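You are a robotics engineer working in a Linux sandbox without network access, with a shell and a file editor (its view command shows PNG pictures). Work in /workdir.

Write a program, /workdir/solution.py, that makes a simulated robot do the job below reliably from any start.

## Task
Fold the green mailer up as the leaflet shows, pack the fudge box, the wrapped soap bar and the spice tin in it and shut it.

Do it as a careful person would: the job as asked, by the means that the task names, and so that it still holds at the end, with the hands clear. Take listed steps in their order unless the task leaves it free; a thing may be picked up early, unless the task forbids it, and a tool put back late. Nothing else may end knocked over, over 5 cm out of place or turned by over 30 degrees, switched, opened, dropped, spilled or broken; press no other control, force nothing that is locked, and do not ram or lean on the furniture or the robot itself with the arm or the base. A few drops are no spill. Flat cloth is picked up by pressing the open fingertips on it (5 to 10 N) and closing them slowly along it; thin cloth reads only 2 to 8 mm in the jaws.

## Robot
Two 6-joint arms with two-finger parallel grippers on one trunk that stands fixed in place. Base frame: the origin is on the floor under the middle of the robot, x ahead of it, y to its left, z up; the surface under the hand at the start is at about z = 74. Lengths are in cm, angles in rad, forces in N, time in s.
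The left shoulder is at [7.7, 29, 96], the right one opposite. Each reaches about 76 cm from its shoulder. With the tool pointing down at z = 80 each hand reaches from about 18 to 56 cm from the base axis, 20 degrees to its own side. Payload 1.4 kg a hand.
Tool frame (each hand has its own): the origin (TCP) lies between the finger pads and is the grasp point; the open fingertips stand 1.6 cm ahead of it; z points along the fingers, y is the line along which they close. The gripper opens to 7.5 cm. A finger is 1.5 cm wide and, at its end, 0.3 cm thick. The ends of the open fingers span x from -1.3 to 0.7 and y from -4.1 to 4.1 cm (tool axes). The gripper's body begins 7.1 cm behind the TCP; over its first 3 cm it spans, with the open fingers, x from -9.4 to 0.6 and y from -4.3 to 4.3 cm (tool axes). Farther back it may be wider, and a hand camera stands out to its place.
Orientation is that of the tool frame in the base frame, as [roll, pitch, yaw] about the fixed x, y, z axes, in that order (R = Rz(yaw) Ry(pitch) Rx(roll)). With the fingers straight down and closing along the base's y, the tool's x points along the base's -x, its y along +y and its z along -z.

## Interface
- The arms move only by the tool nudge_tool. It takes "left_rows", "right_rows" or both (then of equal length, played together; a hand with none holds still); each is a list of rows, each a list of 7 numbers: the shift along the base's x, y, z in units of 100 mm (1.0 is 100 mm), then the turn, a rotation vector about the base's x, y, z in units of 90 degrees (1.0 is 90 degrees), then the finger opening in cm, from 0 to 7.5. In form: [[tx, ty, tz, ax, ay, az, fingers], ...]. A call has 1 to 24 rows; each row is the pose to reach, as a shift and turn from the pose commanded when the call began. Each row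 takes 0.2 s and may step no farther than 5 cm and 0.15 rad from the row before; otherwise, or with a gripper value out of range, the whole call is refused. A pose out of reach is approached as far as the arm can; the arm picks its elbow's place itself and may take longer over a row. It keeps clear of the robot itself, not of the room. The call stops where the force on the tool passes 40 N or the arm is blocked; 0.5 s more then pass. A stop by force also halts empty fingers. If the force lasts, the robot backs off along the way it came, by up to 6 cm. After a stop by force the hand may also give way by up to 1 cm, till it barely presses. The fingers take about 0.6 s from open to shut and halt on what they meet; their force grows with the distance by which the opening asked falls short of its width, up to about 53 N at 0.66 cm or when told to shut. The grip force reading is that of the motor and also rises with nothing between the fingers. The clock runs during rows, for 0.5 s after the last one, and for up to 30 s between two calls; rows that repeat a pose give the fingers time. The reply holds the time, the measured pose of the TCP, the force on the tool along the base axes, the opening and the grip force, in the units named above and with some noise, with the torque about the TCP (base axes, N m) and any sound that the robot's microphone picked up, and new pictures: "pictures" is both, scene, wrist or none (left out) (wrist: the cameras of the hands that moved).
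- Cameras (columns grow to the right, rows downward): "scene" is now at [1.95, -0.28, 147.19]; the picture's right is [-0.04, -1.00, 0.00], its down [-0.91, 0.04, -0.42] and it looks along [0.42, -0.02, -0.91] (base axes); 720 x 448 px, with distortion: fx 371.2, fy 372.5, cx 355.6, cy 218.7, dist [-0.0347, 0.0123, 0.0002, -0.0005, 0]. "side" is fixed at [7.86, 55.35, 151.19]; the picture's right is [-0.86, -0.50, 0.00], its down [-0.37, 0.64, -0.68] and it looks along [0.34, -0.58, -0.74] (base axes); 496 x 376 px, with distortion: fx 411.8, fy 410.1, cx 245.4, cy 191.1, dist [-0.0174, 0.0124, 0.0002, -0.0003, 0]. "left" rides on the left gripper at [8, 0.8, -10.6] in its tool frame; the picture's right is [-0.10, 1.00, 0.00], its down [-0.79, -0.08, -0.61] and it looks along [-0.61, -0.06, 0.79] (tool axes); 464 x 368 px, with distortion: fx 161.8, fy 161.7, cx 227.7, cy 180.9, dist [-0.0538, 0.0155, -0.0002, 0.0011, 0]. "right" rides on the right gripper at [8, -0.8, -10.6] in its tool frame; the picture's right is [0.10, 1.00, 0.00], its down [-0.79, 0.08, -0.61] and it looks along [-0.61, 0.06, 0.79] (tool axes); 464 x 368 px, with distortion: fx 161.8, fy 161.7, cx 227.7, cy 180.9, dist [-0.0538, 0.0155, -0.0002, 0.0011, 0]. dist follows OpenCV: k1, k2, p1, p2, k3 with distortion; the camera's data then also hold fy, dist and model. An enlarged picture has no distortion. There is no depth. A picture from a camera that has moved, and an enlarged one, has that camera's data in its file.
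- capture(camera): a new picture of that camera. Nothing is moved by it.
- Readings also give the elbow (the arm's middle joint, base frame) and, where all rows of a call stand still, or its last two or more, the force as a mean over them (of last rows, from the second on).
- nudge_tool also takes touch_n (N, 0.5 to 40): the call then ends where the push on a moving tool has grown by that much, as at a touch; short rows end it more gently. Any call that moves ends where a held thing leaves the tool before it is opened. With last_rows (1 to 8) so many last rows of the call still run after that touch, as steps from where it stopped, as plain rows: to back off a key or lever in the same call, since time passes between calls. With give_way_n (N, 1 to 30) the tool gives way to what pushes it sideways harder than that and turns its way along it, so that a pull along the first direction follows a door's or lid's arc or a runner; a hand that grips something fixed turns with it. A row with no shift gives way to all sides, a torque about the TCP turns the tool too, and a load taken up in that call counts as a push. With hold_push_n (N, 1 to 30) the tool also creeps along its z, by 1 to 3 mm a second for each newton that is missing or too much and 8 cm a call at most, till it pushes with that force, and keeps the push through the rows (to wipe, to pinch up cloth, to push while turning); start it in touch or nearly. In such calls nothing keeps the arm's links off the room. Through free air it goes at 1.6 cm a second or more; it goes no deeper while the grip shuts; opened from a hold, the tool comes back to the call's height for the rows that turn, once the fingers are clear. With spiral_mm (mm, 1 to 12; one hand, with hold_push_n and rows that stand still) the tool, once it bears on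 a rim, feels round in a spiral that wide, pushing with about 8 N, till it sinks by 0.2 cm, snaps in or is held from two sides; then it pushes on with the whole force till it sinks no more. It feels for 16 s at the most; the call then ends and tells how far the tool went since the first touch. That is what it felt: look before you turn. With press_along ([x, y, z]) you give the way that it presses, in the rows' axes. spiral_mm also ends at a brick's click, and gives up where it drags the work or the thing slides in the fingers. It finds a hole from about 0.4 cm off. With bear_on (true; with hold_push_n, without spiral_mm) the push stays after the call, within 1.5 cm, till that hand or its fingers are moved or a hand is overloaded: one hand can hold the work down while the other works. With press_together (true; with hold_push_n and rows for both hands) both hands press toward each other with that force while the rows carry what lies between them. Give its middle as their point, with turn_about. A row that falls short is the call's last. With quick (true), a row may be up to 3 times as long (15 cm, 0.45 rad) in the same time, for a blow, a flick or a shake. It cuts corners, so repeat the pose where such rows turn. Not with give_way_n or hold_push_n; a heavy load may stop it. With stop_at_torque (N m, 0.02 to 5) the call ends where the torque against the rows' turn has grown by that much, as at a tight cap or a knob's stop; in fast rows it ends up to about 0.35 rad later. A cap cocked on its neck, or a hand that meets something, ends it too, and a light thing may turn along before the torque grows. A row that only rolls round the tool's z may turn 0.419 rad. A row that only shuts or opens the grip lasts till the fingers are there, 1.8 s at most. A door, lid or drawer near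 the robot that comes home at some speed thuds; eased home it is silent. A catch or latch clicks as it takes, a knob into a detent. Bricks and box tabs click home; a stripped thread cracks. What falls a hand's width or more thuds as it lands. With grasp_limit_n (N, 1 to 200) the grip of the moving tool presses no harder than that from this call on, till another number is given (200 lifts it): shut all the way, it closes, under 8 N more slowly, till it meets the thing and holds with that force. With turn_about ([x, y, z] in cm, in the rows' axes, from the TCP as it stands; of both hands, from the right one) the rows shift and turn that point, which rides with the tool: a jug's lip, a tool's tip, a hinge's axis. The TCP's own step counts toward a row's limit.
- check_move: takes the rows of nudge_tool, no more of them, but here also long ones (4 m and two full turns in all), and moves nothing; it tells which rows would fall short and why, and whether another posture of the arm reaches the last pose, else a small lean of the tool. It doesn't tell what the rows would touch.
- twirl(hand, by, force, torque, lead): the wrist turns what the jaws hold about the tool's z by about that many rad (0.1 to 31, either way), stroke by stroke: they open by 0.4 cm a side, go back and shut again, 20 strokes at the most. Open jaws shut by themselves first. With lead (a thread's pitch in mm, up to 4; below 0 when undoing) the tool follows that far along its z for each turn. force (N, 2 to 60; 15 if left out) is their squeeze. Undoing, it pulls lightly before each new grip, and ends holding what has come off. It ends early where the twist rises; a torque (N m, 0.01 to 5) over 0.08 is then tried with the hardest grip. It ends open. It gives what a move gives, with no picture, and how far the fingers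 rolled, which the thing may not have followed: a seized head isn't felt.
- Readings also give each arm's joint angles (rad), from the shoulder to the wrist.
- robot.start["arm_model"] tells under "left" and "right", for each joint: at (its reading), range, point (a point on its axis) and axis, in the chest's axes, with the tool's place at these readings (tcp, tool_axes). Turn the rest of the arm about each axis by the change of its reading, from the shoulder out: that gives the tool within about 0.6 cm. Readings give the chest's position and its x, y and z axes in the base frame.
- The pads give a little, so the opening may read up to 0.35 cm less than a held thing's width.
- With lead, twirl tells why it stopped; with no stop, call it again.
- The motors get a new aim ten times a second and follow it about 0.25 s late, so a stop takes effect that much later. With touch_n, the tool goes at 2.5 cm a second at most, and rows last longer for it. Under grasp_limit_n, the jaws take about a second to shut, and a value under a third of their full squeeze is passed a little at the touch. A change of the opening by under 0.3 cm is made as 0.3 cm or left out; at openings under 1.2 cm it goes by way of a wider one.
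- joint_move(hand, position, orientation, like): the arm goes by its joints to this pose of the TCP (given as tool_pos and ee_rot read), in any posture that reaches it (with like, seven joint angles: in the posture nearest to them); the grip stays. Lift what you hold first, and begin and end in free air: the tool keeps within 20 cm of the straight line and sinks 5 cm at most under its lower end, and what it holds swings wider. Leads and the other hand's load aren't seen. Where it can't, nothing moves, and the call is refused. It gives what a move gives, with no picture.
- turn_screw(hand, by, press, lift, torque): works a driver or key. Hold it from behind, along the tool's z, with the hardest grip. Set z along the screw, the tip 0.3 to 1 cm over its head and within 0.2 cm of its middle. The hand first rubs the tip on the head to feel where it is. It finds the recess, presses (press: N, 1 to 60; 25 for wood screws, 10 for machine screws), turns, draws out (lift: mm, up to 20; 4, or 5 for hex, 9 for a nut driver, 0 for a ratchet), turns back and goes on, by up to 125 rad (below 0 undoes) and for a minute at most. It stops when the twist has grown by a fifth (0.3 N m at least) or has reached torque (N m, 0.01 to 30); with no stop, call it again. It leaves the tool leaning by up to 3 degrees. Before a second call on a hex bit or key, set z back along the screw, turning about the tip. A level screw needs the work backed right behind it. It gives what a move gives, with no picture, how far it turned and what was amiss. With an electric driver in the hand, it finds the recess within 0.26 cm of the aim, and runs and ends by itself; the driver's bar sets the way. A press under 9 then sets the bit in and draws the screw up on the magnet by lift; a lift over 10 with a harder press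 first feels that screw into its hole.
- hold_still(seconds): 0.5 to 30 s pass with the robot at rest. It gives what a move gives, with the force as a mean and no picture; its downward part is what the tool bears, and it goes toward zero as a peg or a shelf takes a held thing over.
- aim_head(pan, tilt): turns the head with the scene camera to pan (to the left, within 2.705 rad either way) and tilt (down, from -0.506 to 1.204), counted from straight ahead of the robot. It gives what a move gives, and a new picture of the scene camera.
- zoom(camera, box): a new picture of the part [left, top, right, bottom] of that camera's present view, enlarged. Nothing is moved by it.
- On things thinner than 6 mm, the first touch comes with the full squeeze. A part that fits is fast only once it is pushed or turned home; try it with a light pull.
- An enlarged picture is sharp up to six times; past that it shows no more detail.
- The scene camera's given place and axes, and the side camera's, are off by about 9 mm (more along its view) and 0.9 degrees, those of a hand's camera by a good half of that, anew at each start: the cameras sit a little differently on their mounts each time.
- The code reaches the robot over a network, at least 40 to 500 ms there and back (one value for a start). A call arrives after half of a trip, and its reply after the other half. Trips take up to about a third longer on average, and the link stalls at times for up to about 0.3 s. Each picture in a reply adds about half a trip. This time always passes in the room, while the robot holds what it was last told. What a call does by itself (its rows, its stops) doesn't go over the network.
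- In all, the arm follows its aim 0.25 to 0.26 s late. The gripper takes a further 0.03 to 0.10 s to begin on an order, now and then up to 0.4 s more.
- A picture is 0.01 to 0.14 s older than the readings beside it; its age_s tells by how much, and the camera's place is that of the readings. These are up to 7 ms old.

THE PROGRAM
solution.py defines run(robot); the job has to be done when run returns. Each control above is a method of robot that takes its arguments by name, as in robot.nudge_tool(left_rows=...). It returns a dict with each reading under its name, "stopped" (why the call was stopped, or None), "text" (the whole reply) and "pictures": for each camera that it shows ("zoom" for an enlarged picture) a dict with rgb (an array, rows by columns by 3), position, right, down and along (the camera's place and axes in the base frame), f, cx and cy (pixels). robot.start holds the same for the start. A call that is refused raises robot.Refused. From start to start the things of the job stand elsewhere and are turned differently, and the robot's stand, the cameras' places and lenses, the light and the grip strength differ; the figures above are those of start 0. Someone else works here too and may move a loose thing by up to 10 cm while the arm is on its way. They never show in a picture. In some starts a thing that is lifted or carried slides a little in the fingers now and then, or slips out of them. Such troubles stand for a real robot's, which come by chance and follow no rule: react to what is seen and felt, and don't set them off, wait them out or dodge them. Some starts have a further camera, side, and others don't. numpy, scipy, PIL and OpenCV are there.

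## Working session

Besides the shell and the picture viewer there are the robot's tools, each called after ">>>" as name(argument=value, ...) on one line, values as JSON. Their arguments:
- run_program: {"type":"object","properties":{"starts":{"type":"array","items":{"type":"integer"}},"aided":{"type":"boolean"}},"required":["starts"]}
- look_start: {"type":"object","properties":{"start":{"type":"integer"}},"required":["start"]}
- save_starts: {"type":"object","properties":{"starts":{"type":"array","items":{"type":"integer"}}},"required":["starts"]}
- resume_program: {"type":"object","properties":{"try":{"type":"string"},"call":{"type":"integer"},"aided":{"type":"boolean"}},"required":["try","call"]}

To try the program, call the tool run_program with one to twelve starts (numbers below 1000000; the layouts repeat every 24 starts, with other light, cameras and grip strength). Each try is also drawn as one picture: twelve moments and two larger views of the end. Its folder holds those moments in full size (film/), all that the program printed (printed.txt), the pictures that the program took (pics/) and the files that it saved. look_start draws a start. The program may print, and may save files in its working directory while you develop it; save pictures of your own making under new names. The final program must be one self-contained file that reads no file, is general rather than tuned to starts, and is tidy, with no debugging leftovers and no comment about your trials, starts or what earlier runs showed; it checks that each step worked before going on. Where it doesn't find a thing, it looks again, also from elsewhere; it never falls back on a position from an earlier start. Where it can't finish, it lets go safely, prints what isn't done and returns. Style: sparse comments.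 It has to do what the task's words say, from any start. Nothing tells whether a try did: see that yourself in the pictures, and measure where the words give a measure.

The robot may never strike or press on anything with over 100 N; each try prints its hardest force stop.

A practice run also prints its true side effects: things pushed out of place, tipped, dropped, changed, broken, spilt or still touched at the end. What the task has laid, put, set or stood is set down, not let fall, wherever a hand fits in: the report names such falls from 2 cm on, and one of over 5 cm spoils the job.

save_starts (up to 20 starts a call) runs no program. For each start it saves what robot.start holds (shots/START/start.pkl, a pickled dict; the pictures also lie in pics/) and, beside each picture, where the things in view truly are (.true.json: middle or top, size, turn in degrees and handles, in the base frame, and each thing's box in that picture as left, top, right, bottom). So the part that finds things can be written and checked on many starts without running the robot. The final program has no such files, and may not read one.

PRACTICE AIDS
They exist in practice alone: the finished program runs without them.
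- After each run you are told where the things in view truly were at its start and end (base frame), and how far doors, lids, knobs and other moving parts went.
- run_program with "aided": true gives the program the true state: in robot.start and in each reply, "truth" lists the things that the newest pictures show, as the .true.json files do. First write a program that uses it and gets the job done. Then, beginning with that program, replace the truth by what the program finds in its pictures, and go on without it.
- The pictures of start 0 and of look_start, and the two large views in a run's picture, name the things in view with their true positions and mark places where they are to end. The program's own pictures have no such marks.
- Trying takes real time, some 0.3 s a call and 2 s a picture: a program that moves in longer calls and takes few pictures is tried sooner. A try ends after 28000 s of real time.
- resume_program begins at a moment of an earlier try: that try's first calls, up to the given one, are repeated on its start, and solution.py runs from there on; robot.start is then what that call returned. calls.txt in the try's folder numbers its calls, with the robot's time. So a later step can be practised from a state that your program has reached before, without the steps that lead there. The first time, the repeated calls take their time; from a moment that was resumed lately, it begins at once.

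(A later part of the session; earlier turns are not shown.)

```bash
cd /workdir; sed -n 330,660p dev/steps1.py
```

```text
    checkpoint(b, "pinched")
def hold_in(b, m, h):
    hold_down(b, m, h, 5.3, -0.7, 20, **INBOX)
def swap(b, m, h):
    """Hand h takes over the holding."""
    aside(b, m, h); let_up(b, OTHER[h]); aside(b, m, OTHER[h]); hold_in(b, m, h)
    return see(b, "held", side=False)
def astride(m, h, z, grip, press=0, v=0, **k):
    return m.goal(h, A(9.5, v - 0.5 * max(z - 0.3, 0), z), *tilted(0, 27), grip, A(0, 0, -press), **k)
def hold_astride(b, m, h):
    b.move(speed=3, **{h: [astride(m, h, 11, 4.5, by_joints=True), astride(m, h, 2, 4.5)]})
    b.hold = astride(m, h, 0.4, 4.5, 18)
    b.move(speed=1, **{h: [astride(m, h, 0.4, 4.5), b.hold]})
def clamp(b, m, h):
    b.move(speed=1, rest=3, **{h: [astride(m, h, 0.7, 4.5), astride(m, h, 0.7, 2), astride(m, h, 0.7, 1), astride(m, h, 0.7, 0)]})
    b.hold = astride(m, h, 0.4, 0, 15)
    b.move(speed=1, **{h: [b.hold]})
def nudge_walls(b, m, h):
    def front(v, z=4.5, f=0): return m.goal(h, A(6, v, z), slant(20, 10), FRONT, 0, A(0, f, 0))
    b.move(speed=3, **{h: [front(-10, 11), front(-10)]})
    b.move(speed=1.5, **{h: [front(-5.3, f=2)]}); print(tips(b, m)); b.robot.state()
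    b.move(speed=2.5, **{h: [front(-8), front(-8, 11)]})
    def top(w, up=0, off=0, f=0, **k):
        a = rad(w); r = 20.3 + up
        return m.goal(h, A(4.5, 5.65 + r * np.cos(a) + off, r * np.sin(a)), slant(30, 15), OUTWARD, 7.5, A(0, -f, 0), at=A(0, 0, 1.6), **k)
    w = m.fold["back"] + m.fold["lid"] * 0.7
    b.move(speed=3, **{h: [m.goal(h, A(16, -3, 24), slant(30, 15), OUTWARD, 7.5, by_joints=True), top(w, 5), top(w)]})
    b.move(speed=1.5, **{h: [top(85, off=-3.75, f=0.5), top(102, off=-3.75, f=1)]}); print(tips(b, m)); see(b, "pulled", 20)
    b.move(speed=2, **{h: [top(88), top(88, 5), m.goal(h, A(18, 0, 24), slant(30, 15), OUTWARD, 7.5)]})
def ear_grip(m, h, wall, w, grip, press=0, u=9.7):
    s = 1 if wall == "back" else -1; a = rad(w)
    tilt = 40 - 0.7 * (92 - w) if wall == "back" else 18 + 0.7 * (92 - w)
    tcp = A(u, s * (5.65 + 2.6 * np.cos(a) - 3.7 * np.sin(a)), 0.15 + 2.6 * np.sin(a) + 3.7 * np.cos(a))
    return m.goal(h, tcp, *tilted(0, tilt), grip, A(0, 0, -press), at=A(0, 0, 0))
def set_wall(b, m, h, wall):
    w = np.clip(m.fold[wall], 55, 88)
    b.move(speed=1.5, **{h: [ear_grip(m, h, wall, w, 4, u=9.9)]})
    b.move(speed=1, rest=4, grasp_limit_n=15, **{h: [ear_grip(m, h, wall, w, 2), ear_grip(m, h, wall, w, 0)]}); print(tips(b, m, [h]), b.reply[h + "_gripper_force"]); b.robot.state()
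    b.move(speed=1, rest=2, **{h: [ear_grip(m, h, wall, (w + 92) / 2, 0, 6), ear_grip(m, h, wall, 92, 0, 11 if wall == "front" else 16)]}); print(tips(b, m, [h]), b.reply[h + "_gripper_force"]); b.robot.state()
def free_wall(b, m, h, wall):
    b.move(speed=1, rest=2, grasp_limit_n=200, **{h: [ear_grip(m, h, wall, 90, 0), ear_grip(m, h, wall, 90, 4)]})
def roll_at(m, h, u, z, out, grip, fu=0, fz=0):
    return m.goal(h, A(u, 0.3, z), *tilted(out, 27), grip, A(fu, 0, fz), at=A(0, -grip / 2, 1.6))
def roll_legs(b, m, h, legs):
    for leg in legs:
        b.move(speed=1, **{h: [roll_at(m, h, *p) for p in leg]}); print(tips(b, m, [h])); b.robot.state()
def half_roll(b, m, h):
    b.move(speed=3, **{h: [roll_at(m, h, 23, 9, 40, 4.5), roll_at(m, h, 20.5, 4, 55, 4.5)]})
    roll_legs(b, m, h, ([(13.6, 4, 55, 4.5, -1.5, 0), (12, 4.6, 42, 4.5, -1.5, -1)], [(10.6, 4.6, 28, 4.5, -1.5, -2), (10.5, 4.6, 25, 4.5, -0.5, -2)]))
def full_roll(b, m, h):
    roll_legs(b, m, h, ([(10.3, 3.8, 10, 4.5, -1, -4)], [(10.1, 3, 3, 3.8, 0, -4)], [(10.1, 2.4, 0, 2.5, 0, -3)], [(10.1, 2.4, 0, 1.3, 0, -2)] * 3))
def roll_at(m, h, u, z, out, grip, fu=0, fz=0):
    return m.goal(h, A(u, np.interp(out, [28, 55], [3.1, 1.5]), z), *tilted(out, np.interp(out, [0, 28, 55], [49, 42, 30])), grip, A(fu, 0, fz), at=A(0, -grip / 2, 1.6))
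def seat(b, m, h):
    def at(z, grip, fz=0): return m.goal(h, A(9.55, 3.1, z), *tilted(0, 49), grip, A(0, 0, fz))
    def show():
        a = b.arm[h]; print("palm", np.round(m.R.T @ (a.p + a.R @ PALM - m.origin), 1), tips(b, m, [h]), b.reply[h + "_gripper_force"]); b.robot.state()
    b.arm[h].contact = PALM
    for fz, grip in ((-6, 1.2), (-13, 1.2), (-20, 1.2), (-25, 1.2), (-20, 0.6), (-20, 1.2)):
        b.move(speed=1, rest=4, **{h: [at(1.4, grip, fz)]}); show()
        if "click" in b.reply["text"]: break
    see(b, "seated", 18)
    b.move(speed=1, **{h: [at(1.6, 1.2)]}); b.arm[h].contact = TIP
def seat(b, m, h):
    def at(z, grip, fz=0): return m.goal(h, A(9.55, 3.1, z), *tilted(0, 49), grip, A(0, 0, fz))
    def show():
        a = b.arm[h]; print("palm", np.round(m.R.T @ (a.p + a.R @ PALM - m.origin), 1), tips(b, m, [h]), b.reply[h + "_gripper_force"]); b.robot.state()
    b.arm[h].contact = PALM
    for z, fz, grip in ((2.2, 0, 0.6), (2.2, 0, 1.2), (1.6, -12, 1.2), (1.6, -22, 1.2), (1.6, -20, 0.6), (1.8, -3, 0.6), (1.8, -3, 1.2), (1.6, -22, 1.2), (1.6, -20, 0.6), (1.8, -3, 0.6), (1.8, -3, 1.2), (1.6, -22, 1.2)):
        b.move(speed=1, rest=4, **{h: [at(z, grip, fz)]}); show()
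        if "click" in b.reply["text"]: break
    see(b, "seated", 18)
    b.move(speed=1, **{h: [at(1.6, 1.2)]}); b.arm[h].contact = TIP
def ridge(m, h, z, grip, fz=0, out=0, **k): return m.goal(h, A(9.55, 3.1 - 1.15 * max(z - 2.5, 0), z), *tilted(out, 49), grip, A(0, 0, fz), **k)
def seat(b, m, h):
    def show():
        a = b.arm[h]; print("palm", np.round(m.R.T @ (a.p + a.R @ PALM - m.origin), 1), tips(b, m, [h]), b.reply[h + "_gripper_force"]); b.robot.state()
    b.arm[h].contact = PALM
    for z, fz, grip in ((2.2, 0, 0.6), (2.2, 0, 1.2), (1.6, -12, 1.2), (1.6, -22, 1.2), (1.6, -20, 0.6), (1.8, -3, 0.6), (1.8, -3, 1.2), (1.6, -24, 1.2)):
        b.move(speed=1, rest=4, **{h: [ridge(m, h, z, grip, fz)]}); show()
        if "click" in b.reply["text"]: break
    b.move(speed=1, **{h: [ridge(m, h, 1.6, 1.2)]}); b.arm[h].contact = TIP
def leave_side(b, m, h):
    b.move(speed=1.5, **{h: [ridge(m, h, 2.5, 3), ridge(m, h, 8.5, 3)]})
def wing_back(b, m, h):
    def at(v, f=0, **k): return m.goal(h, A(12.8, v, 12.5), slant(25, 55), FRONT, 0, A(0, f, 0), **k)
    b.move(speed=3, **{h: [at(1, by_joints=True)]})
    b.move(speed=1.5, **{h: [at(4.5), at(9, 3)]}); print(tips(b, m)); b.robot.state()
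    b.move(speed=2.5, **{h: [at(2)]}); aside(b, m, h)
def seat(b, m, h):
    def show():
        a = b.arm[h]; print("palm", np.round(m.R.T @ (a.p + a.R @ PALM - m.origin), 1), tips(b, m, [h]), b.reply[h + "_gripper_force"]); b.robot.state()
    b.arm[h].contact = PALM
    for z, fz, limit in ((2.2, 0, 30), (2.2, 0, 7), (1.6, -12, 7), (1.6, -22, 7), (1.8, -3, 30), (1.8, -3, 10), (1.6, -24, 10), (1.6, -24, 4)):
        b.move(speed=1, rest=4, grasp_limit_n=limit, **{h: [ridge(m, h, z, 0, fz)]}); show()
        if "click" in b.reply["text"]: break
    b.move(speed=1, grasp_limit_n=200, **{h: [ridge(m, h, 1.6, 1.2)]}); b.arm[h].contact = TIP
def seat(b, m, h, limit=6):
    def show():
        a = b.arm[h]; print("palm", np.round(m.R.T @ (a.p + a.R @ PALM - m.origin), 1), tips(b, m, [h]), b.reply[h + "_gripper_force"]); b.robot.state()
    b.arm[h].contact = PALM
    for z, fz, grip in ((2.2, 0, 1.6), (2.2, 0, 0), (1.6, -12, 0), (1.6, -22, 0), (1.6, -25, 0), (1.6, -20, 1.3), (1.6, -20, 0), (1.8, -3, 1.3), (1.8, -3, 0), (1.6, -24, 0)):
        b.arm[h].grip = grip
        b.move(speed=1, rest=5, grasp_limit_n=limit, **{h: [ridge(m, h, z, grip, fz)]}); show()
        if "click" in b.reply["text"]: break
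    b.move(speed=1, grasp_limit_n=200, **{h: [ridge(m, h, 1.6, 1.2)]}); b.arm[h].contact = TIP
def pack(b, m, h, name, u, width, side, az=0):
    t = b.robot.things[name]; c = A(*t["centre"])
    if name == "spice tin": x = A(0, 1, 0) if az else A(-1, 0, 0)
    else: a = rad(t["yaw"]); x = -A(np.cos(a), np.sin(a), 0)
    tilt, off = (10, 0) if name == "spice tin" else (24, 1.3)
    G = frame([0, 0, 1], x); held = G.T @ frame(-x * np.sin(rad(tilt)) - A(0, 0, np.cos(rad(tilt))), x); at = A(off, 0, 2.1)
    def goal(foot, G, grip, **k): return Goal(foot + G @ at, G @ held, grip, **k)
    foot = A(c[0], c[1], TABLE)
    b.move(speed=3, **{h: [goal(foot + A(0, 0, 10), G, 7.5, by_joints=True)]})
    if np.linalg.norm(A(*b.robot.things[name]["centre"]) - c) > 0.5: return pack(b, m, h, name, u, width, side, az)
    b.move(speed=3, **{h: [goal(foot, G, 7.5)]}); b.settle(h)
    b.fingers(rest=6, grasp_limit_n=20, **{h: 0}); print(name, b.arm[h].width, b.reply[h + "_gripper_force"], b.robot.things[name]["centre"])
    K = m.R @ rot([0, 1, 0], rad(side)) @ frame([0, 0, 1], A(-1, 0, 0) if az else FRONT)
    to = m.point(u, 0.5, 0.4 + abs(np.sin(rad(side))) * width / 2)
    up = m.R @ A(np.sin(rad(side)) * 8, -0.8, 9)
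    b.move(speed=2, **{h: [goal(foot + A(0, 0, 11), G, 0), goal(m.point(SIDE[h] * 24, -3, 12), K, 0, by_joints=True), goal(to + up + m.R @ A(0, -3, 1), K, 0, by_joints=True), goal(to + up, K, 0)]}); b.settle(h)
    b.move(speed=1.2, **{h: [goal(to, K, 0)]}); b.settle(h); print(tips(b, m, [h]))
    t = b.robot.things[name]; print(m.R.T @ (A(*t["centre"]) - m.origin), t["yaw"], t["tilt"], t["foot_top_z"]); b.robot.state()
    b.fingers(rest=3, grasp_limit_n=200, **{h: width + 0.7})
    b.move(speed=1.5, **{h: [goal(to + up, K, width + 0.7)]})
    b.move(speed=3, **{h: [m.goal(h, A(6, -7, 13), slant(0, 10), FRONT, 7.5), m.goal(h, A(26, -7, 14), A(0, 0, -1), FRONT, 7.5, by_joints=True)]})
    m = see(b, "packed", 18, side=False); t = b.robot.things[name]; print(m.R.T @ (A(*t["centre"]) - m.origin), t["yaw"], t["tilt"])
    return m
def lid_axes(phi):
    a = rad(phi); return A(0, -np.sin(a), np.cos(a)), A(0, -np.cos(a), -np.sin(a))
LID_HINGE = A(0, 5.65, 6.25)
def wing_at(phi, alpha, d, r):
    up, inner = lid_axes(phi); along = OUTWARD * np.cos(rad(alpha)) + inner * np.sin(rad(alpha)); normal = inner * np.cos(rad(alpha)) - OUTWARD * np.sin(rad(alpha))
    return LID_HINGE + A(8.73, 0, 0) + up * r + along * d, along, normal, up
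def wing_grip(m, h, alpha, grip, d=4.0, slope=55, phi=0, **k):
    p, along, normal, up = wing_at(phi, alpha, d, 7.2)
    z = -(up * np.cos(rad(slope)) + along * np.sin(rad(slope)))
    return m.goal(h, p, z, along, grip, at=A(0, 0, 0), **k)
def flap_grip(m, h, phi, theta, grip, s=3.3, u=3, skew=0, press=0, **k):
    e = lid_axes(theta)[0]; p = LID_HINGE + lid_axes(phi)[0] * 11.05 + e * s + A(u, 0, 0)
    return m.goal(h, p, -(e * np.cos(rad(skew)) + OUTWARD * np.sin(rad(skew))), OUTWARD * (1 if skew < 20 else -1), grip, A(0, 0, -press), at=A(0, 0, 0), **k)
def bend_wings(b, m):
    a0 = {h: m.fold[h + " wing"] for h in HANDS}; phi = m.fold["lid"]
    b.move(speed=3, **seq(lambda h: m.goal(h, A(24, 2, 17), lean(45), OUTWARD, 6, by_joints=True), lambda h: wing_grip(m, h, 0, 6, d=8), lambda h: wing_grip(m, h, 0, 6)))
    b.fingers(left=0, right=0, rest=5); print(tips(b, m)); b.robot.state()
    for leg in (((20, 20), (45, 45), (65, 65)), ((65, 85), (65, 102)), ((82, 82), (102, 65)), ((78, 58), (54, 54))):
        b.move(speed=1.5, **seq(*[lambda h, a=a: wing_grip(m, h, a[h == "right"], 0) for a in leg])); print(tips(b, m)); b.robot.state()
    b.fingers(left=3, right=3, rest=3)
    b.move(speed=2.5, **seq(lambda h: wing_grip(m, h, 52, 3, d=10), lambda h: m.goal(h, A(24, -4, 16), lean(20), FRONT, 0, by_joints=True)))
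def bend_flap(b, m, h):
    def at(th, grip, s=3.3, press=0, phi=0, **k): return flap_grip(m, h, phi, th, grip, s, skew=10, press=press, **k)
    b.move(speed=3, **{h: [m.goal(h, A(14, -6, 25), slant(15, 40), OUTWARD, 6, by_joints=True), at(28, 6, 9), at(20, 6)]})
    b.move(speed=1, rest=3, **{h: [at(12, 2), at(12, 0)]}); print(tips(b, m, [h])); b.robot.state()
    for leg in ((25, 40), (55, 70, 84)):
        b.move(speed=1.5, **{h: [at(t, 0, press=5, phi=-t / 10) for t in leg]}); print(tips(b, m, [h])); b.robot.state()
    b.move(speed=2, **{h: [at(65, 0), at(45, 0), at(45, 3), at(45, 3, 9)]})
def press_flap(b, m, h):
    def at(tilt, back, f=0):
        e, inner = lid_axes(tilt); p = LID_HINGE + A(3, 0, 11.05) + e * back
        return m.goal(h, p, -(e * np.cos(rad(5)) + OUTWARD * np.sin(rad(5))), OUTWARD, 7.5, -e * f, at=A(0, 3.1, -7.1))
    b.move(speed=2, **{h: [at(12, 15), at(5, 6)]}); print(tips(b, m, [h])); b.robot.state()
    b.arm[h].contact = PALM
    for leg in ([(5, 3, 4)], [(8, 1.5, 4)], [(18, 0.6, 4)], [(32, 0.4, 4)]):
        b.move(speed=1, **{h: [at(*p) for p in leg]}); print(tips(b, m, [h])); b.robot.state()
    see(b, "pressed", 20)
    b.move(speed=2, **{h: [at(15, 2), at(10, 6), at(12, 14)]}); b.arm[h].contact = TIP
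def wing_push(m, h, phi, alpha, gap=0, f=0, down=0, **k):
    p, along, normal, up = wing_at(phi, alpha, 2.4, 7.6)
    return m.goal(h, p - normal * (0.4 + gap), lean(52, 5), FRONT, 0, normal * f - A(0, 0, down), **k)
def lower_lid(b, m):
    a0 = {h: m.fold[h + " wing"] for h in HANDS}
    b.move(speed=3, **seq(lambda h: backed(wing_push(m, h, 0, a0[h], 1), 7, by_joints=True), lambda h: wing_push(m, h, 0, a0[h], 1)))
    for leg in ([(0, 60, 0, 1.5), (0, 80, 0, 3), (0, 102, 0, 5)], [(12, 102, 0, 5, 2), (25, 102, 0, 5, 2.5)], [(40, 100, 0, 5, 2.5), (52, 98, 0, 5, 2.5)]):
        b.move(speed=1, **seq(*[lambda h, p=p: wing_push(m, h, *p) for p in leg])); print(tips(b, m)); b.robot.state()
    b.move(speed=2, **seq(lambda h: wing_push(m, h, 50, 90, 1), lambda h: backed(wing_push(m, h, 50, 90, 1), 8)))
def flap_push(m, h, phi, beta, s=3.8, gap=0, f=0, drag=0, **k):
    up = lid_axes(phi)[0]; e, inner = lid_axes(phi + beta)
    return m.goal(h, LID_HINGE + A(2, 0, 0) + up * 11.05 + e * s - inner * (0.4 + gap), slant(22, 38), OUTWARD, 0, inner * f + e * drag, **k)
def lid_push(m, h, phi, r=6.5, gap=0, f=0, **k):
    up, inner = lid_axes(phi)
    return m.goal(h, LID_HINGE + A(3, 0, 0) + up * r - inner * (0.4 + gap), slant(42, -5), FRONT, 0, inner * f, **k)
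def tuck(b, m, h):
    o = OTHER[h]; p0, b0 = m.fold["lid"], m.fold["flap"]
    b.move(speed=3, **{h: [backed(flap_push(m, h, p0, b0, 4, 1.5), 5, by_joints=True), flap_push(m, h, p0, b0, 4, 1.5)], o: [backed(lid_push(m, o, p0, gap=1.5), 6, by_joints=True), lid_push(m, o, p0, gap=1.5)]})
    for leg in ([(p0, b0, 4, 0, 0.5), (p0, 60, 4, 0, 2.5, -1.5)], [(p0, 80, 3.8, 0, 4, -1)], [(p0, 100, 3.6, 0, 5), (p0, 118, 3.5, 0, 5.5, 1.5)]):
        b.move(speed=1, **{h: [flap_push(m, h, *p) for p in leg]}); print(tips(b, m, [h])); b.robot.state()
    for leg in ([(p0 + 3, 118, 2), (52, 118, 4)], [(62, 116, 4.5)], [(72, 110, 5)]):
        b.move(speed=1, **{h: [flap_push(m, h, p, q, 3.2, 0, 5, 1) for p, q, f in leg], o: [lid_push(m, o, p, f=f) for p, q, f in leg]}); print(tips(b, m)); b.robot.state()
    see(b, "tucked", 18); checkpoint(b, "tucked")
    b.move(speed=1, **{h: [flap_push(m, h, 72, 100, 2.6, 1.5), backed(flap_push(m, h, 72, 100, 2.6, 1.5), 8)]}); b.robot.state()
    for p, f in ((82, 7), (91, 12)):
        b.move(speed=1, rest=2, **{o: [lid_push(m, o, p, f=f)]}); print(tips(b, m)); b.robot.state()
    b.move(speed=2, **{o: [lid_push(m, o, 90), backed(lid_push(m, o, 90), 8)]})
def fork(m, h, phi, beta, u, grip, along, lift=0, f=0, down=0, **k):
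    """upper fingertip on the flap (along > 0) or the lid (along < 0), lower one at u"""
    up, inner = lid_axes(phi); e, n = lid_axes(phi + beta)
    p = LID_HINGE + up * 11.05 + (e if along > 0 else up) * along + A(u - grip * np.cos(rad(58)), 0, 0.15 + lift)
    return m.goal(h, p, lean(58), FRONT, grip, A(-f, 0, -down), at=A(0, grip / 2, 1.6), **k)
def lower_lid(b, m):
    b0 = m.fold["flap"]; s0 = 2.6 / np.sin(rad(b0))
    b.move(speed=3, **seq(lambda h: fork(m, h, 0, b0, 19, 7.5, s0, 1.2, by_joints=True), lambda h: fork(m, h, 0, b0, 13, 7.5, s0, 1.2)))
    for leg in ([(0, b0, 8.4, 7.5, s0, 1.2, 2.5)], [(3, 55, 8.4, 7.5, 3, 0, 2.5, 1.5), (8, 68, 8.4, 7.2, 2.2, 0, 2.5, 2)], [(18, 72, 8.4, 6.5, 1.2, 0, 2.5, 2.5)], [(32, 65, 8.4, 6, 0.4, 0, 2.5, 2.5)], [(45, 60, 8.4, 5.5, -0.3, 0, 2.5, 2)], [(60, 60, 8.5, 4.5, -1.2, 0, 2, 2)]):
        b.move(speed=1, **seq(*[lambda h, p=p: fork(m, h, *p) for p in leg])); print(tips(b, m)); b.robot.state()
    see(b, "low", 20)
    b.move(speed=2, **seq(lambda h: fork(m, h, 60, 60, 11, 7.5, -1.2, 3), lambda h: fork(m, h, 60, 60, 19, 7.5, -1.2, 5)))
def flap_point(phi, beta, s, u=3):
    e, inner = lid_axes(phi + beta)
    return LID_HINGE + A(u, 0, 0) + lid_axes(phi)[0] * 11.05 + e * s - inner * 0.15, inner
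def across(tilt, out=10):
    e = lid_axes(tilt)[0]; return -(e * np.cos(rad(out)) + OUTWARD * np.sin(rad(out))), OUTWARD
def bend_flap(b, m, h):
    def at(th, grip, s=2.6, press=0, phi=0, tilt=None, **k):
        p, inner = flap_point(phi, th - phi, s)
        return m.goal(h, p, *across(th if tilt is None else tilt), grip, A(0, 0, -press), at=A(0, -min(grip, 99 if tilt else 0) / 2, 1.6), **k)
    b.move(speed=3, **{h: [m.goal(h, A(14, -6, 25), slant(15, 40), OUTWARD, 6, by_joints=True), at(28, 6, 8), at(20, 6)]})
    b.move(speed=1, rest=3, **{h: [at(12, 2), at(12, 0)]}); print(tips(b, m, [h])); b.robot.state()
    b.move(speed=1.5, **{h: [at(t, 0, press=5, phi=-t / 20) for t in (25, 40, 55, 70, 82)]}); print(tips(b, m, [h])); b.robot.state()
    for leg in ([(82, 2, 2.8, 5, 0, 75), (88, 5, 3.2, 5, 0, 58)], [(105, 7, 3.4, 6, 0, 45)], [(122, 7, 3.4, 7, 0, 45)], [(140, 7, 3.4, 8, 0, 48)]):
        b.move(speed=1.2, **{h: [at(*p) for p in leg]}); print(tips(b, m, [h])); b.robot.state()
    b.move(speed=2, **{h: [at(115, 7, 3.4, tilt=45), at(85, 7, 3.4, tilt=45), at(60, 7, 5, tilt=45), m.goal(h, A(22, -6, 20), lean(30), FRONT, 7.5, by_joints=True)]})
def corner(m, h, phi, beta, s, r=6.5, gap=0, press=0, **k):
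    front, inner = flap_point(phi, beta, s); up, down = lid_axes(phi)
    rear = LID_HINGE + A(3, 0, 0) + up * r - down * 0.15; d = rear - front
    tilt = np.degrees(np.arctan2(d[2], d[1])); z, x = across(tilt)
    return m.goal(h, (front + rear) / 2 - z * gap, z, x, min(7.5, np.linalg.norm(d) + gap / 3), A(0, 0, -press), **k)
def on_lid(m, h, phi, r=6.5, press=0, tilt=0, grip=7.5):
    up, down = lid_axes(phi)
    return m.goal(h, LID_HINGE + A(3, 0, 0) + up * r - down * 0.15, *across(tilt), grip, A(0, 0, -press), at=A(0, -grip / 2, 1.6))
def tuck(b, m, h):
    p0, b0 = m.fold["lid"], m.fold["flap"]
    b.move(speed=3, **{h: [m.goal(h, A(20, -3, 21), lean(25), OUTWARD, 7.5, by_joints=True), corner(m, h, p0, b0, 3.8, 7.5, 5.5, by_joints=True), corner(m, h, p0, b0, 3.8, 7.5, 0.5)]}); print(tips(b, m, [h])); b.robot.state()
    for p, q, s, r, f in ((p0 + 6, b0 + 15, 3.8, 7.2, 2), (50, 105, 3.7, 6.8, 3), (57, 120, 3.6, 6.5, 3.5), (66, 120, 3.2, 6.5, 4), (74, 115, 2.4, 6.5, 4)):
        b.move(speed=1, rest=1, **{h: [corner(m, h, p, q, s, r, press=f)]}); print(tips(b, m, [h])); b.robot.state()
    see(b, "tucked", 18); checkpoint(b, "tucked")
    for leg in ([(76, 6.5, 4, 3, 4.6), (78, 6.5, 5, 0, 7.5)], [(86, 6.5, 7)], [(93, 6.5, 12)]):
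        b.move(speed=1, rest=2, **{h: [on_lid(m, h, *p) for p in leg]}); print(tips(b, m, [h])); b.robot.state()
    b.move(speed=2, **{h: [on_lid(m, h, 90), raised(on_lid(m, h, 90), 8)]})
def jaws(m, h, phi, u, front, grip, r=6.8, slope=58, force=(0, 0, 0), twist=0, **k):
    """front fingertip at u, `front` ahead of the lid's plane"""
    up, inner = lid_axes(phi); up2 = lid_axes(phi + twist)[0]
    z = -(OUTWARD * np.sin(rad(slope)) + up2 * np.cos(rad(slope)))
    return m.goal(h, LID_HINGE + A(u, 0, 0) + up * r + inner * front, z, up2, grip, force, at=A(0, -grip / 2, 1.6), **k)
def lower_lid(b, m):
    p0 = m.fold["lid"]
    def go(speed, *ps, rest=0, **k):
        b.move(speed=speed, rest=rest, **seq(*[lambda h, p=p: jaws(m, h, *p, **k) for p in ps])); print(tips(b, m)); b.robot.state()
    b.move(speed=3, **seq(lambda h: jaws(m, h, p0, 21, 1.5, 3.5, r=10, by_joints=True), lambda h: jaws(m, h, p0, 13, 1.5, 3.5)))
    b.settle(*HANDS)
    go(1, (p0, 10.6, 2, 3.6), (p0, 8.7, 3, 4.3))
    go(1, (p0, 5.7, 3, 4.3))
    go(0.5, (p0, 5.7, 1.5, 2.2), (p0, 5.7, 0.5, 0.8), (p0, 5.7, 0.3, 0), rest=3)
    for ps in ((12, 25), (40, 56)):
        b.move(speed=1.5, **seq(*[lambda h, p=p: jaws(m, h, p, 5.7, 0.3, 0, force=-lid_axes(p)[0] * 3 + lid_axes(p)[1] * 1.5) for p in ps])); print(tips(b, m)); b.robot.state()
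    see(b, "low", 20)
    go(1, (56, 5.7, 0.3, 0), (56, 5.7, 1.3, 1.6), rest=1)
    go(1, (56, 11, 1.3, 1.6))
    b.move(speed=3, **seq(lambda h: jaws(m, h, 45, 20, 1.3, 1.6), lambda h: m.goal(h, A(24, -3, 16), lean(25), FRONT, 7.5, by_joints=True)))
def lower_lid(b, m, g=1.3):
    p0 = m.fold["lid"]
    def go(speed, *ps, rest=0, **k):
        b.move(speed=speed, rest=rest, **seq(*[lambda h, p=p: jaws(m, h, *p, **k) for p in ps])); print(tips(b, m)); b.robot.state()
    b.move(speed=3, **seq(lambda h: jaws(m, h, p0, 21, 1.5, 3.5, r=10, by_joints=True), lambda h: jaws(m, h, p0, 13, 1.5, 3.5)))
    b.settle(*HANDS)
    go(1, (p0, 10.6, 2, 3.6), (p0, 8.7, 3, 4.3), (p0, 5.7, 3, 4.3))
    go(0.5, (p0, 5.7, 1.8, 2.2), (p0, 5.7, g - 0.15, g), rest=3)
    for ps in ((12, 25), (40, 52, 62)):
        b.move(speed=1.5, **seq(*[lambda h, p=p: jaws(m, h, p, 5.7, g - 0.15, g, force=-lid_axes(p)[0] * 3 + lid_axes(p)[1] * 1.8) for p in ps])); print(tips(b, m)); b.robot.state()
    go(1, (50, 5.7, g, g + 0.3), (38, 5.7, 2.6, 3.8), rest=1)
    go(1, (38, 11, 2.2, 3.8))
    b.move(speed=3, **seq(lambda h: jaws(m, h, 35, 20, 2.2, 3.8), lambda h: m.goal(h, A(24, -3, 16), lean(25), FRONT, 7.5, by_joints=True)))
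def corner(m, h, phi, beta, s, r, gap=0, press=0, least=5, **k):
    front, inner = flap_point(phi, beta, s); up, down = lid_axes(phi)
    rear = LID_HINGE + A(3, 0, 0) + up * r - down * 0.15; d = rear - front
    z, x = across(max(least, np.degrees(np.arctan2(d[2], d[1]))), 14); grip = min(7.5, np.linalg.norm(d) + gap / 2)
    return m.goal(h, front - z * gap, z, x, grip, A(0, 0, -press), at=A(0, grip / 2, 1.6), **k)
def tuck(b, m, h):
    p0, b0 = m.fold["lid"], m.fold["flap"]
    b.move(speed=3, **{h: [m.goal(h, A(18, -6, 20), slant(20, 20), OUTWARD, 7.5, by_joints=True), corner(m, h, p0, b0, 3.8, 7.5, 3.5, least=20, by_joints=True), corner(m, h, p0, b0, 3.8, 7.5, 0.5, least=15)]}); print(tips(b, m, [h])); b.robot.state()
    for p, q, s, r, f in ((45, 85, 3.8, 7.5, 2), (52, 105, 3.7, 7, 3), (57, 116, 3.5, 6.5, 3.5), (64, 116, 3.1, 6.5, 4), (72, 114, 2.4, 6.5, 4)):
        b.move(speed=1, rest=1, **{h: [corner(m, h, p, q, s, r, press=f)]}); print(tips(b, m, [h])); see(b, "", 16)
    checkpoint(b, "tucked")
    for leg in ([(76, 6.5, 4, 5, 4.6), (78, 6.5, 5, 5, 7.5)], [(86, 6.5, 7, 0)], [(93, 6.5, 12, -5)]):
        b.move(speed=1, rest=2, **{h: [on_lid(m, h, *p) for p in leg]}); print(tips(b, m, [h])); b.robot.state()
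    b.move(speed=2, **{h: [on_lid(m, h, 90), raised(on_lid(m, h, 90), 8)]})
def lower_lid(b, m, g=2.1, off=0):
    p0 = m.fold["lid"]
    def go(speed, *ps, rest=0, **k):
        b.move(speed=speed, rest=rest, **seq(*[lambda h, p=p: jaws(m, h, p[0], p[1], p[2] + off, p[3], **k) for p in ps])); print(tips(b, m)); b.robot.state()
    b.move(speed=3, **seq(lambda h: jaws(m, h, p0, 21, 3, 4.5, r=10, by_joints=True), lambda h: jaws(m, h, p0, 14, 3, 4.5)))
    b.settle(*HANDS)
    go(1, (p0, 11.5, 3, 4.5), (p0, 8.7, 2.9, 4.3))
    go(1, (p0, 7, 2.6, 3.6), (p0, 5.9, g - 0.15, g), rest=1)
    for ps in ((12, 25), (40, 52, 60)):
        b.move(speed=1.5, **seq(*[lambda h, p=p: jaws(m, h, p, 5.9, g - 0.15 + off, g, force=-lid_axes(p)[0] * 1.5 + lid_axes(p)[1] * np.interp(p, [0, 55], [0.3, 1.8])) for p in ps])); print(tips(b, m)); b.robot.state()
    go(1, (50, 5.9, g, g + 0.2), (38, 6.5, 2.6, 3.8), rest=1)
    go(1, (38, 11, 2.4, 3.8))
    b.move(speed=3, **seq(lambda h: jaws(m, h, 35, 20, 2.2, 3.8), lambda h: m.goal(h, A(24, -3, 16), lean(25), FRONT, 7.5, by_joints=True)))
def tuck(b, m, h):
    p0, b0 = m.fold["lid"], m.fold["flap"]; p1 = max(p0, 30)
    b.move(speed=3, **{h: [m.goal(h, A(18, -6, 20), slant(20, 20), OUTWARD, 7.5, by_joints=True), corner(m, h, p0, b0, 3.8, 7.5, 3.5, least=20, by_joints=True), corner(m, h, p0, b0, 3.8, 7.5, 0.5, least=15)]}); print(tips(b, m, [h])); b.robot.state()
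    for p, q, s, r, f in ((p1 + 8, 85, 3.8, 7, 1), (p1 + 12, 105, 3.7, 7, 1.5), (48, 124, 3.7, 7, 2), (60, 125, 3.6, 7, 3), (71, 125, 3.5, 7, 4)):
        b.move(speed=1, rest=1, **{h: [corner(m, h, p, q, s, r, press=f)]}); print(tips(b, m, [h])); b.robot.state()
    see(b, "", 16); checkpoint(b, "tucked")
    for leg in ([(73, 7, 4, 8, 4.6), (76, 7, 5, 3, 7.5)], [(86, 7, 7, 0)], [(93, 7, 12, -3)]):
        b.move(speed=1, rest=2, **{h: [on_lid(m, h, *p) for p in leg]}); print(tips(b, m, [h])); b.robot.state()
    b.move(speed=2, **{h: [on_lid(m, h, 90), raised(on_lid(m, h, 90), 8)]})
def corner(m, h, phi, beta, s, r, gap=0, press=0, least=0, dv=0, dz=0, **k):
    front = flap_point(phi, beta, s)[0]; up, down = lid_axes(phi)
    d = LID_HINGE + up * r - down * 0.15 - front; tilt = max(least, np.degrees(np.arctan2(d[2], d[1])))
    reach = d @ down / (A(0, np.cos(rad(tilt)), np.sin(rad(tilt))) @ down)
    z, x = across(tilt, 16); grip = min(7.5, reach + gap)
    return m.goal(h, front + A(0, dv, dz), z, x, grip, A(0, 0, -press), at=A(0, grip / 2, 1.6), **k)
def tuck(b, m, h, **off):
    p0, b0 = m.fold["lid"], m.fold["flap"]; p1 = max(p0, 30)
    g = corner(m, h, p0, b0, 4, 5, 4, least=15, **off)
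    b.move(speed=3, **{h: [m.goal(h, A(18, -6, 20), slant(20, 20), OUTWARD, 7.5, by_joints=True), backed(g, 3, by_joints=True), g]}); print(tips(b, m, [h])); b.robot.state()
    for p, q, s, r, gap, f, least in ((p1 + 8, 85, 4.1, 5, 1.5, 1, 8), (p1 + 12, 102, 4.2, 5, 0.7, 1.5, 0), (46, 114, 4.2, 5, 0, 1.5, 0), (50, 122, 4.1, 5, 0, 2, 0), (60, 122, 3.9, 5.5, 0, 3, 0), (71, 122, 3.6, 6, 0, 4, 0)):
        b.move(speed=1, rest=1, **{h: [corner(m, h, p, q, s, r, gap, f, least, **off)]}); print(tips(b, m, [h])); b.robot.state()
    see(b, "", 16); checkpoint(b, "tucked")
    for leg in ([(73, 6.3, 4, 8, 5.3), (76, 6.5, 5, 3, 7.5)], [(86, 7, 7, 0)], [(93, 7, 12, -3)]):
        b.move(speed=1, rest=2, **{h: [on_lid(m, h, *p) for p in leg]}); print(tips(b, m, [h])); b.robot.state()
    b.move(speed=2, **{h: [on_lid(m, h, 90), raised(on_lid(m, h, 90), 8)]})
```

```bash
cd /workdir; cat dev/devtools.py; cat dev/mk.sh dev/l.sh dev/s.sh; cat dev/exp10.py; cat dev/c4.py
```

```text
import json, pickle, os, builtins
def print(*a, **k):
    with open("log.txt", "a") as f: builtins.print(*a, file=f)
np.set_printoptions(precision=2, suppress=True, linewidth=200)
TRUE = {"front wall": "front", "back wall": "back", "lid": "lid"}
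for _h in HANDS:
    TRUE.update({f"{_h} outer wall": f"{_h} outer", f"{_h} wall top": f"{_h} top", f"{_h} inner wall": f"{_h} inner",
                 f"{_h} front ear": f"{_h} front ear", f"{_h} back ear": f"{_h} back ear", f"{_h} lid wing": f"{_h} wing"})
def short(n): return "".join(w[0] for w in n.split()).upper() if " " in n else n
class Spy:
    """Wraps the robot in development: logs odd reply lines and collects the truth."""
    def __init__(s, robot):
        s.robot = robot; s.start = robot.start; s.Refused = robot.Refused; s.things = {}; s.n = 0; s.t = 0; s.cam = {}; s.fresh = set(); s.log = []
        s.note(robot.start, "start")
    def note(s, r, name):
        s.t = r.get("t", s.t); s.cam.update(r.get("pictures") or {})
        for l in r["text"].split("\n"):
            if not re.match(r"(t:|stops so far|left_|right_|chest|head pan|(left|right) joints allow|[0-9.]+ times|$)", l) and name != "check_move": print(f"  >>[{s.n}]", l[:230])
        s.fresh = set()
        for t in r.get("truth") or []:
            n = t["name"].replace("green mailer ", ""); n = TRUE.get(n, "flap" if "flap" in n else n)
            s.things[n] = t; s.fresh.add(n)
        s.derive()
    def derive(s):
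        T = s.things; F = s.fresh
        if "green mailer" not in F: return
        c = A(*T["green mailer"]["centre"]); a = rad(T["green mailer"]["yaw"])
        vs = [A(*T[f"{h} {n}"]["axis"]) * -SIDE[h] for h in HANDS for n in ("outer", "top", "inner") if f"{h} {n}" in F]
        us = [(A(*T[f"{h} outer"]["pivot"]) - c) * SIDE[h] for h in HANDS if f"{h} outer" in F]
        u = unit(sum(us)) if us else A(np.cos(a), np.sin(a), 0)
        v = unit(sum(vs)) if vs else np.cross([0, 0, 1], u); v = unit(v - u * (u @ v)); w = np.cross(u, v)
        s.R = np.stack([u, v, w], 1); s.c = c
        def ang(part, sign):
            d = [A(*T[f"{h} {part}"]["axis"]) * -SIDE[h] for h in HANDS if f"{h} {part}" in F]
            return np.degrees(np.arctan2(sign * sum(d) @ w, sum(d) @ v)) if d else None
        def put(n, val):
            if n not in F and val is not None: T[n] = dict(now=(val + 60) % 360 - 60); F.add(n)
        put("front", ang("front ear", -1)); put("back", ang("back ear", 1))
        l = ang("wing", 1)
        if l is not None and "back" in T: put("lid", l - T["back"]["now"])
    def __getattr__(s, name):
        f = getattr(s.robot, name)
        def call(*a, **k):
            r = f(*a, **k); s.n += 1; s.note(r, name); return r
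        return call
    def mailer(s):
        t = s.things["green mailer"]; a = rad(t["yaw"] + 90); a = (a + np.pi / 2) % np.pi - np.pi / 2
        return Mailer.at(t["centre"][0], t["centre"][1], a, {n: v["now"] for n, v in s.things.items() if "now" in v})
    def state(s, tag=""):
        t = s.things["green mailer"]
        print(f"[{s.n}] {tag} box {t['centre']} {t['yaw']:.0f} tilt {t['tilt']} | " + " ".join(f"{short(n)}={s.things[n]['now']:.0f}" + ("" if n in s.fresh else "?") for n in CREASES if n in s.things))
    def look(s, P, half, cam="scene"):
        c = s.cam[cam]; d = np.asarray(P) - c["position"]; z = d @ c["along"]
        x = c["cx"] + c["f"] * (d @ c["right"]) / z; y = c["cy"] + c["f"] * (d @ c["down"]) / z
        H, W = c["rgb"].shape[:2]; w = min(W / 2, c["f"] * half / z); hh = w * H / W
        x = np.clip(x, w, W - w); y = np.clip(y, hh, H - hh)
        return s.zoom(camera=cam, box=[int(x - w), int(y - hh), int(x + w), int(y + hh)])
def tips(b, m, hands=HANDS):
    return " ".join(f"{h[0]} {m.R.T @ (b.arm[h].tip - m.origin)} F{m.R.T @ b.arm[h].felt} g{b.arm[h].width:.1f}" for h in hands)
def checkpoint(b, name, extra=None):
    s = b.robot
    st = {k: v for k, v in s.start.items() if k != "pictures"}
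    pickle.dump(dict(n=s.n, start=st, arm={h: {k: v for k, v in vars(a).items() if k != "kin"} for h, a in b.arm.items()}, things=s.things, cam=s.cam, extra=extra, hold=vars(b.hold) if hasattr(b, "hold") else None), open(f"ck_{name}.pkl", "wb"))
    print(f"CHECKPOINT {name} call {s.n}")
def begin(robot, resume=None):
    s = Spy(robot)
    if not resume: return Body(s), s, None
    ck = pickle.load(open("/workdir/runs/%s/ck_%s.pkl" % resume, "rb"))
    s.start = ck["start"]; s.things = ck["things"] | s.things; s.cam = ck["cam"] | s.cam; s.n = ck["n"]
    b = Body(s)
    for h, a in b.arm.items(): vars(a).update(ck["arm"][h])
    if ck.get("hold"): b.hold = Goal(0, 0); vars(b.hold).update(ck["hold"])
    return b, s, ck["extra"]
def see(b, tag, half=30, side=True):
    s = b.robot; m = s.mailer(); P = m.point(0, 4, 3)
    if side and "side" in s.cam: s.look(P, half, "side")
    f = set(s.fresh); s.look(P, half); s.fresh |= f
    s.state(tag); return s.mailer()
LOG = []
_take = Body.take
def _logtake(b, r):
    _take(b, r)
    for h, a in b.arm.items(): LOG.append(dict(h=h, n=b.robot.n, q=a.q, cmd=a.kin.solve(*a.sent, a.q)[0], F=a.felt, M=np.array(r[h + "_moment"]), want=a.want, ff=a.force, lead=a.lead, stop=r["stopped"]))
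    pickle.dump(LOG, open("log.pkl", "wb"))
    return r
Body.take = _logtake
def tips(b, m, hands=HANDS):
    return " ".join(f"{h[0]} {np.round(m.R.T @ (b.arm[h].tip - m.origin), 1)} F{np.round(m.R.T @ b.arm[h].felt)} X{np.round(m.R.T @ b.arm[h].exerted)} g{b.arm[h].width:.1f}" for h in hands)

_send = Body.send
def _strict(b, rows, **k):
    ok = _send(b, rows, **k)
    if not ok and not k.get("touch_n") and not getattr(b, "lenient", 0):
        see(b, "ABORT"); raise RuntimeError("stopped")
    return ok
Body.send = _strict
#!/bin/bash
cd /workdir; cat dev/core.py dev/devtools.py dev/steps1.py dev/${1:-exp07}.py > solution.py; python3 -m py_compile solution.py
#!/bin/bash
# l.sh [n] [width]: log of the newest run(s), showing only creases that changed; HOLD=1 keeps the left hand's numbers
for d in $(ls -d /workdir/runs/* | tail -${1:-1}); do echo "== $d"; python3 /workdir/dev/l.py $d/log.txt | if [ -z "$HOLD" ]; then sed "s/l \[[^g]* g0.0 r /r /; s/array//g"; else cat; fi | cut -c1-${2:-200}; tail -3 $d/printed.txt; done
#!/bin/bash
/workdir/dev/l.sh ${1:-1} 400 | sed -E 's/F\[[^]]*\] //g' | cut -c1-${2:-180}

def run(robot):
    b, s, _ = begin(robot); b.lenient = 1
    data = dict(start={k: v for k, v in robot.start.items() if k != "pictures"}, shots=[])
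    b.move(speed=4, **{h: [Goal(A(27, -SIDE[h] * 40, 98), DOWN, 0, by_joints=True)] for h in HANDS})
    r = s.aim_head(pan=0, tilt=1.12); b.take(r); data["scene"] = r["pictures"]["scene"]
    m = s.mailer(); data["things"] = dict(s.things)
    data["zoom"] = s.look(m.point(0, 7, 0), 42)["pictures"]["zoom"]
    c = m.point(0, 3, 0); k = Mailer.at(np.clip(c[0], 36, 43), np.clip(c[1], -4, 4))
    UP = A(0, 0, 1)
    poses = [((10, 0, 10), lean(0), FRONT), ((22, 0, 7), lean(15), FRONT), ((14, -4, 12), tilted(45, 25)[0], FRONT), ((9, 3, 5), tilted(0, 49)[0], FRONT),
             ((9, -2, 8), tilted(0, 20)[0], OUTWARD), ((5, -6, 5), slant(18, 4), OUTWARD), ((12, 2, 13), lean(55), OUTWARD), ((9, 10, 10), lean(55, -10), FRONT),
             ((8, 3, 13), lean(58), UP), ((3, -3, 14), slant(16, 20), OUTWARD), ((2, -8, 14), slant(10, -10), FRONT), ((20, -8, 16), lean(10), A(-1, -1, 0)),
             ((12, -10, 7), slant(20, 12), A(-1, -0.3, 0)), ((0, 4, 6), lean(30, 40), FRONT), ((16, 0, 18), lean(30), FRONT), ((10, 0, 10), lean(0), FRONT)]
    for h in HANDS:
        for tip, z, x in poses:
            g = k.goal(h, A(*tip), z, x, 0, by_joints=True)
            b.move(speed=4, rest=1, **{h: [raised(g, max(0, 12 - tip[2]), by_joints=True), g]})
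            r0 = b.reply; r = s.capture(camera=h)
            z = s.look(b.arm[h].tip, 9)["pictures"]["zoom"]
            data["shots"].append(dict(h=h, q=b.arm[h].q, p=b.arm[h].p, R=b.arm[h].R, pic=r["pictures"][h], zoom=z, lead=b.arm[h].lead, raw=r0[h + "_joint angles"]))
            b.move(speed=4, **{h: [raised(g, max(0, 12 - tip[2]))]})
        b.move(speed=4, **{h: [Goal(A(27, -SIDE[h] * 40, 98), DOWN, 0, by_joints=True)]})
    s.look(m.point(0, 7, 0), 42); data["after"] = dict(s.things)
    pickle.dump(data, open("calib.pkl", "wb"))
exec(open('/workdir/dev/c1.py').read().split('if __name__')[0])
res = pickle.load(open('pics/c1.pkl', 'rb'))
d = pickle.load(open('runs/078_start7/calib.pkl', 'rb')); print(d["start"]["arm_model"]["left"])
def prep(st, h):
    d = pickle.load(open(f'runs/078_start{st}/calib.pkl', 'rb'))
    K = Kinematics(d["start"]["arm_model"][h], np.array(d["start"]["chest position"]))
    rows = []
    for s, r in zip(d["shots"], res[st]["shots"]):
        if s["h"] != h: continue
        v = View(s["pic"]); p, R, pts, ax = K.chain(s["q"]); c = v.p; g = A(0, 0, -1); tip = p + R @ TIP
        tw = lambda a, o: (np.r_[np.cross(a, c - o), a], np.cross(a, tip - o))
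        tr = lambda a: (np.r_[a, 0, 0, 0], a)
        cam = lambda t: (t[0], np.zeros(3))
        E = np.eye(3); F = {}
        F["off"] = [tw(a, o) for a, o in zip(ax, pts)]
        F["mountT"] = [cam(tr(a)) for a in R.T]; F["mountR"] = [cam(tw(a, c)) for a in R.T]
        F["T"] = [tr(a) for a in E]; F["B"] = [tw(a, pts[0]) for a in E[:2]]
        masses = [(p + R @ A(-2, 0, -12), 1.0, 6), ((pts[3] + pts[2]) / 2, 1.2, 3), ((pts[1] + pts[2]) / 2, 1.5, 2)]
        M = np.zeros((6, 3))
        for cm, mass, n in masses: M[:n] += np.cross(cm - pts[:n], g) * mass * 9.81 / 100
        tau = (M * ax).sum(1)
        F["sag"] = [tuple(x * t for x in f) for f, t in zip(F["off"], tau)]
        F["sagsign"] = [tuple(x * np.tanh(t / 0.1) for x in f) for f, t in zip(F["off"], tau)]
        F["bend"] = [tw(M[i] - ax[i] * tau[i], pts[i]) for i in range(6)]
        F["lash"] = [tuple(x * t for x in f) for f, t in zip(F["off"], np.sign(s["lead"]))]
        F["gain"] = [tuple(x * t for x in f) for f, t in zip(F["off"], s["q"] - K.at)]
        F["len"] = [tr(unit(pts[2] - pts[1])), tr(unit(pts[3] - pts[2])), tr(unit(pts[4] - pts[3]) if np.linalg.norm(pts[4] - pts[3]) > .1 else ax[3])]
        F["twist"] = [tw(np.cross(ax[i], ax[i + 1]) if np.linalg.norm(np.cross(ax[i], ax[i + 1])) > 0.5 else unit(pts[i + 1] - pts[i]), pts[i + 1]) for i in range(5)]
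        rows.append((F, np.r_[r["pose"][0] - c, rotvec(r["pose"][1] @ v.R.T)]))
    return rows
D = {(st, h): prep(st, h) for st in (7, 11, 2) for h in HANDS}
SIG = dict(off=0.04, mountT=0.5, mountR=0.008, T=1, B=0.02, sag=0.01, sagsign=0.01, bend=0.01, lash=0.003, gain=0.02, len=0.4, twist=0.01)
W = A(10, 10, 10, 300, 300, 300)
def solve(rows, use):
    sig = np.concatenate([[SIG[k]] * len(rows[0][0][k]) for k in use])
    J = np.vstack([np.array([f[0] for k in use for f in F[k]]).T * W[:, None] for F, y in rows]); y = np.concatenate([y * W for F, y in rows])
    return np.linalg.solve(J.T @ J + np.diag(sig ** -2.), J.T @ y)
base = ["off", "mountT", "mountR", "T"]
if __name__ == "__main__":
  for extra in ([], ["B"], ["sag"], ["sagsign"], ["bend"], ["lash"], ["gain"], ["len"], ["twist"], ["B", "lash"], ["B", "sag"], ["B", "len"], ["B", "gain"], ["B", "twist"], ["bend", "sag", "lash"], ["bend", "sag", "lash", "len"], ["B", "sag", "lash", "len"], list(SIG)[4:]):
    use = base + extra; e = []
    for rows in D.values():
        for i in range(1, 15):
            x = solve(rows[:i] + rows[i + 1:], use); F, y = rows[i]
            e.append(y - np.array([f[0] for k in use for f in F[k]]).T @ x)
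    e = np.array(e); print(extra, f"{np.sqrt((e[:, :3] ** 2).sum(1).mean()):.3f} {np.degrees(np.sqrt((e[:, 3:] ** 2).sum(1).mean())):.3f}  med {np.median(np.linalg.norm(e[:, :3], axis=1)):.3f}")
  use = base + ["bend", "sag", "lash", "len", "B"]
  for key, rows in D.items():
    x = solve(rows, use); i = 0; s = str(key)
    for k in use: n = len(rows[0][0][k]); s += f" {k}{np.round(x[i:i+n] * (1 if k in ('T', 'mountT', 'len') else 57.3), 2)}"; i += n
    print(s)
```

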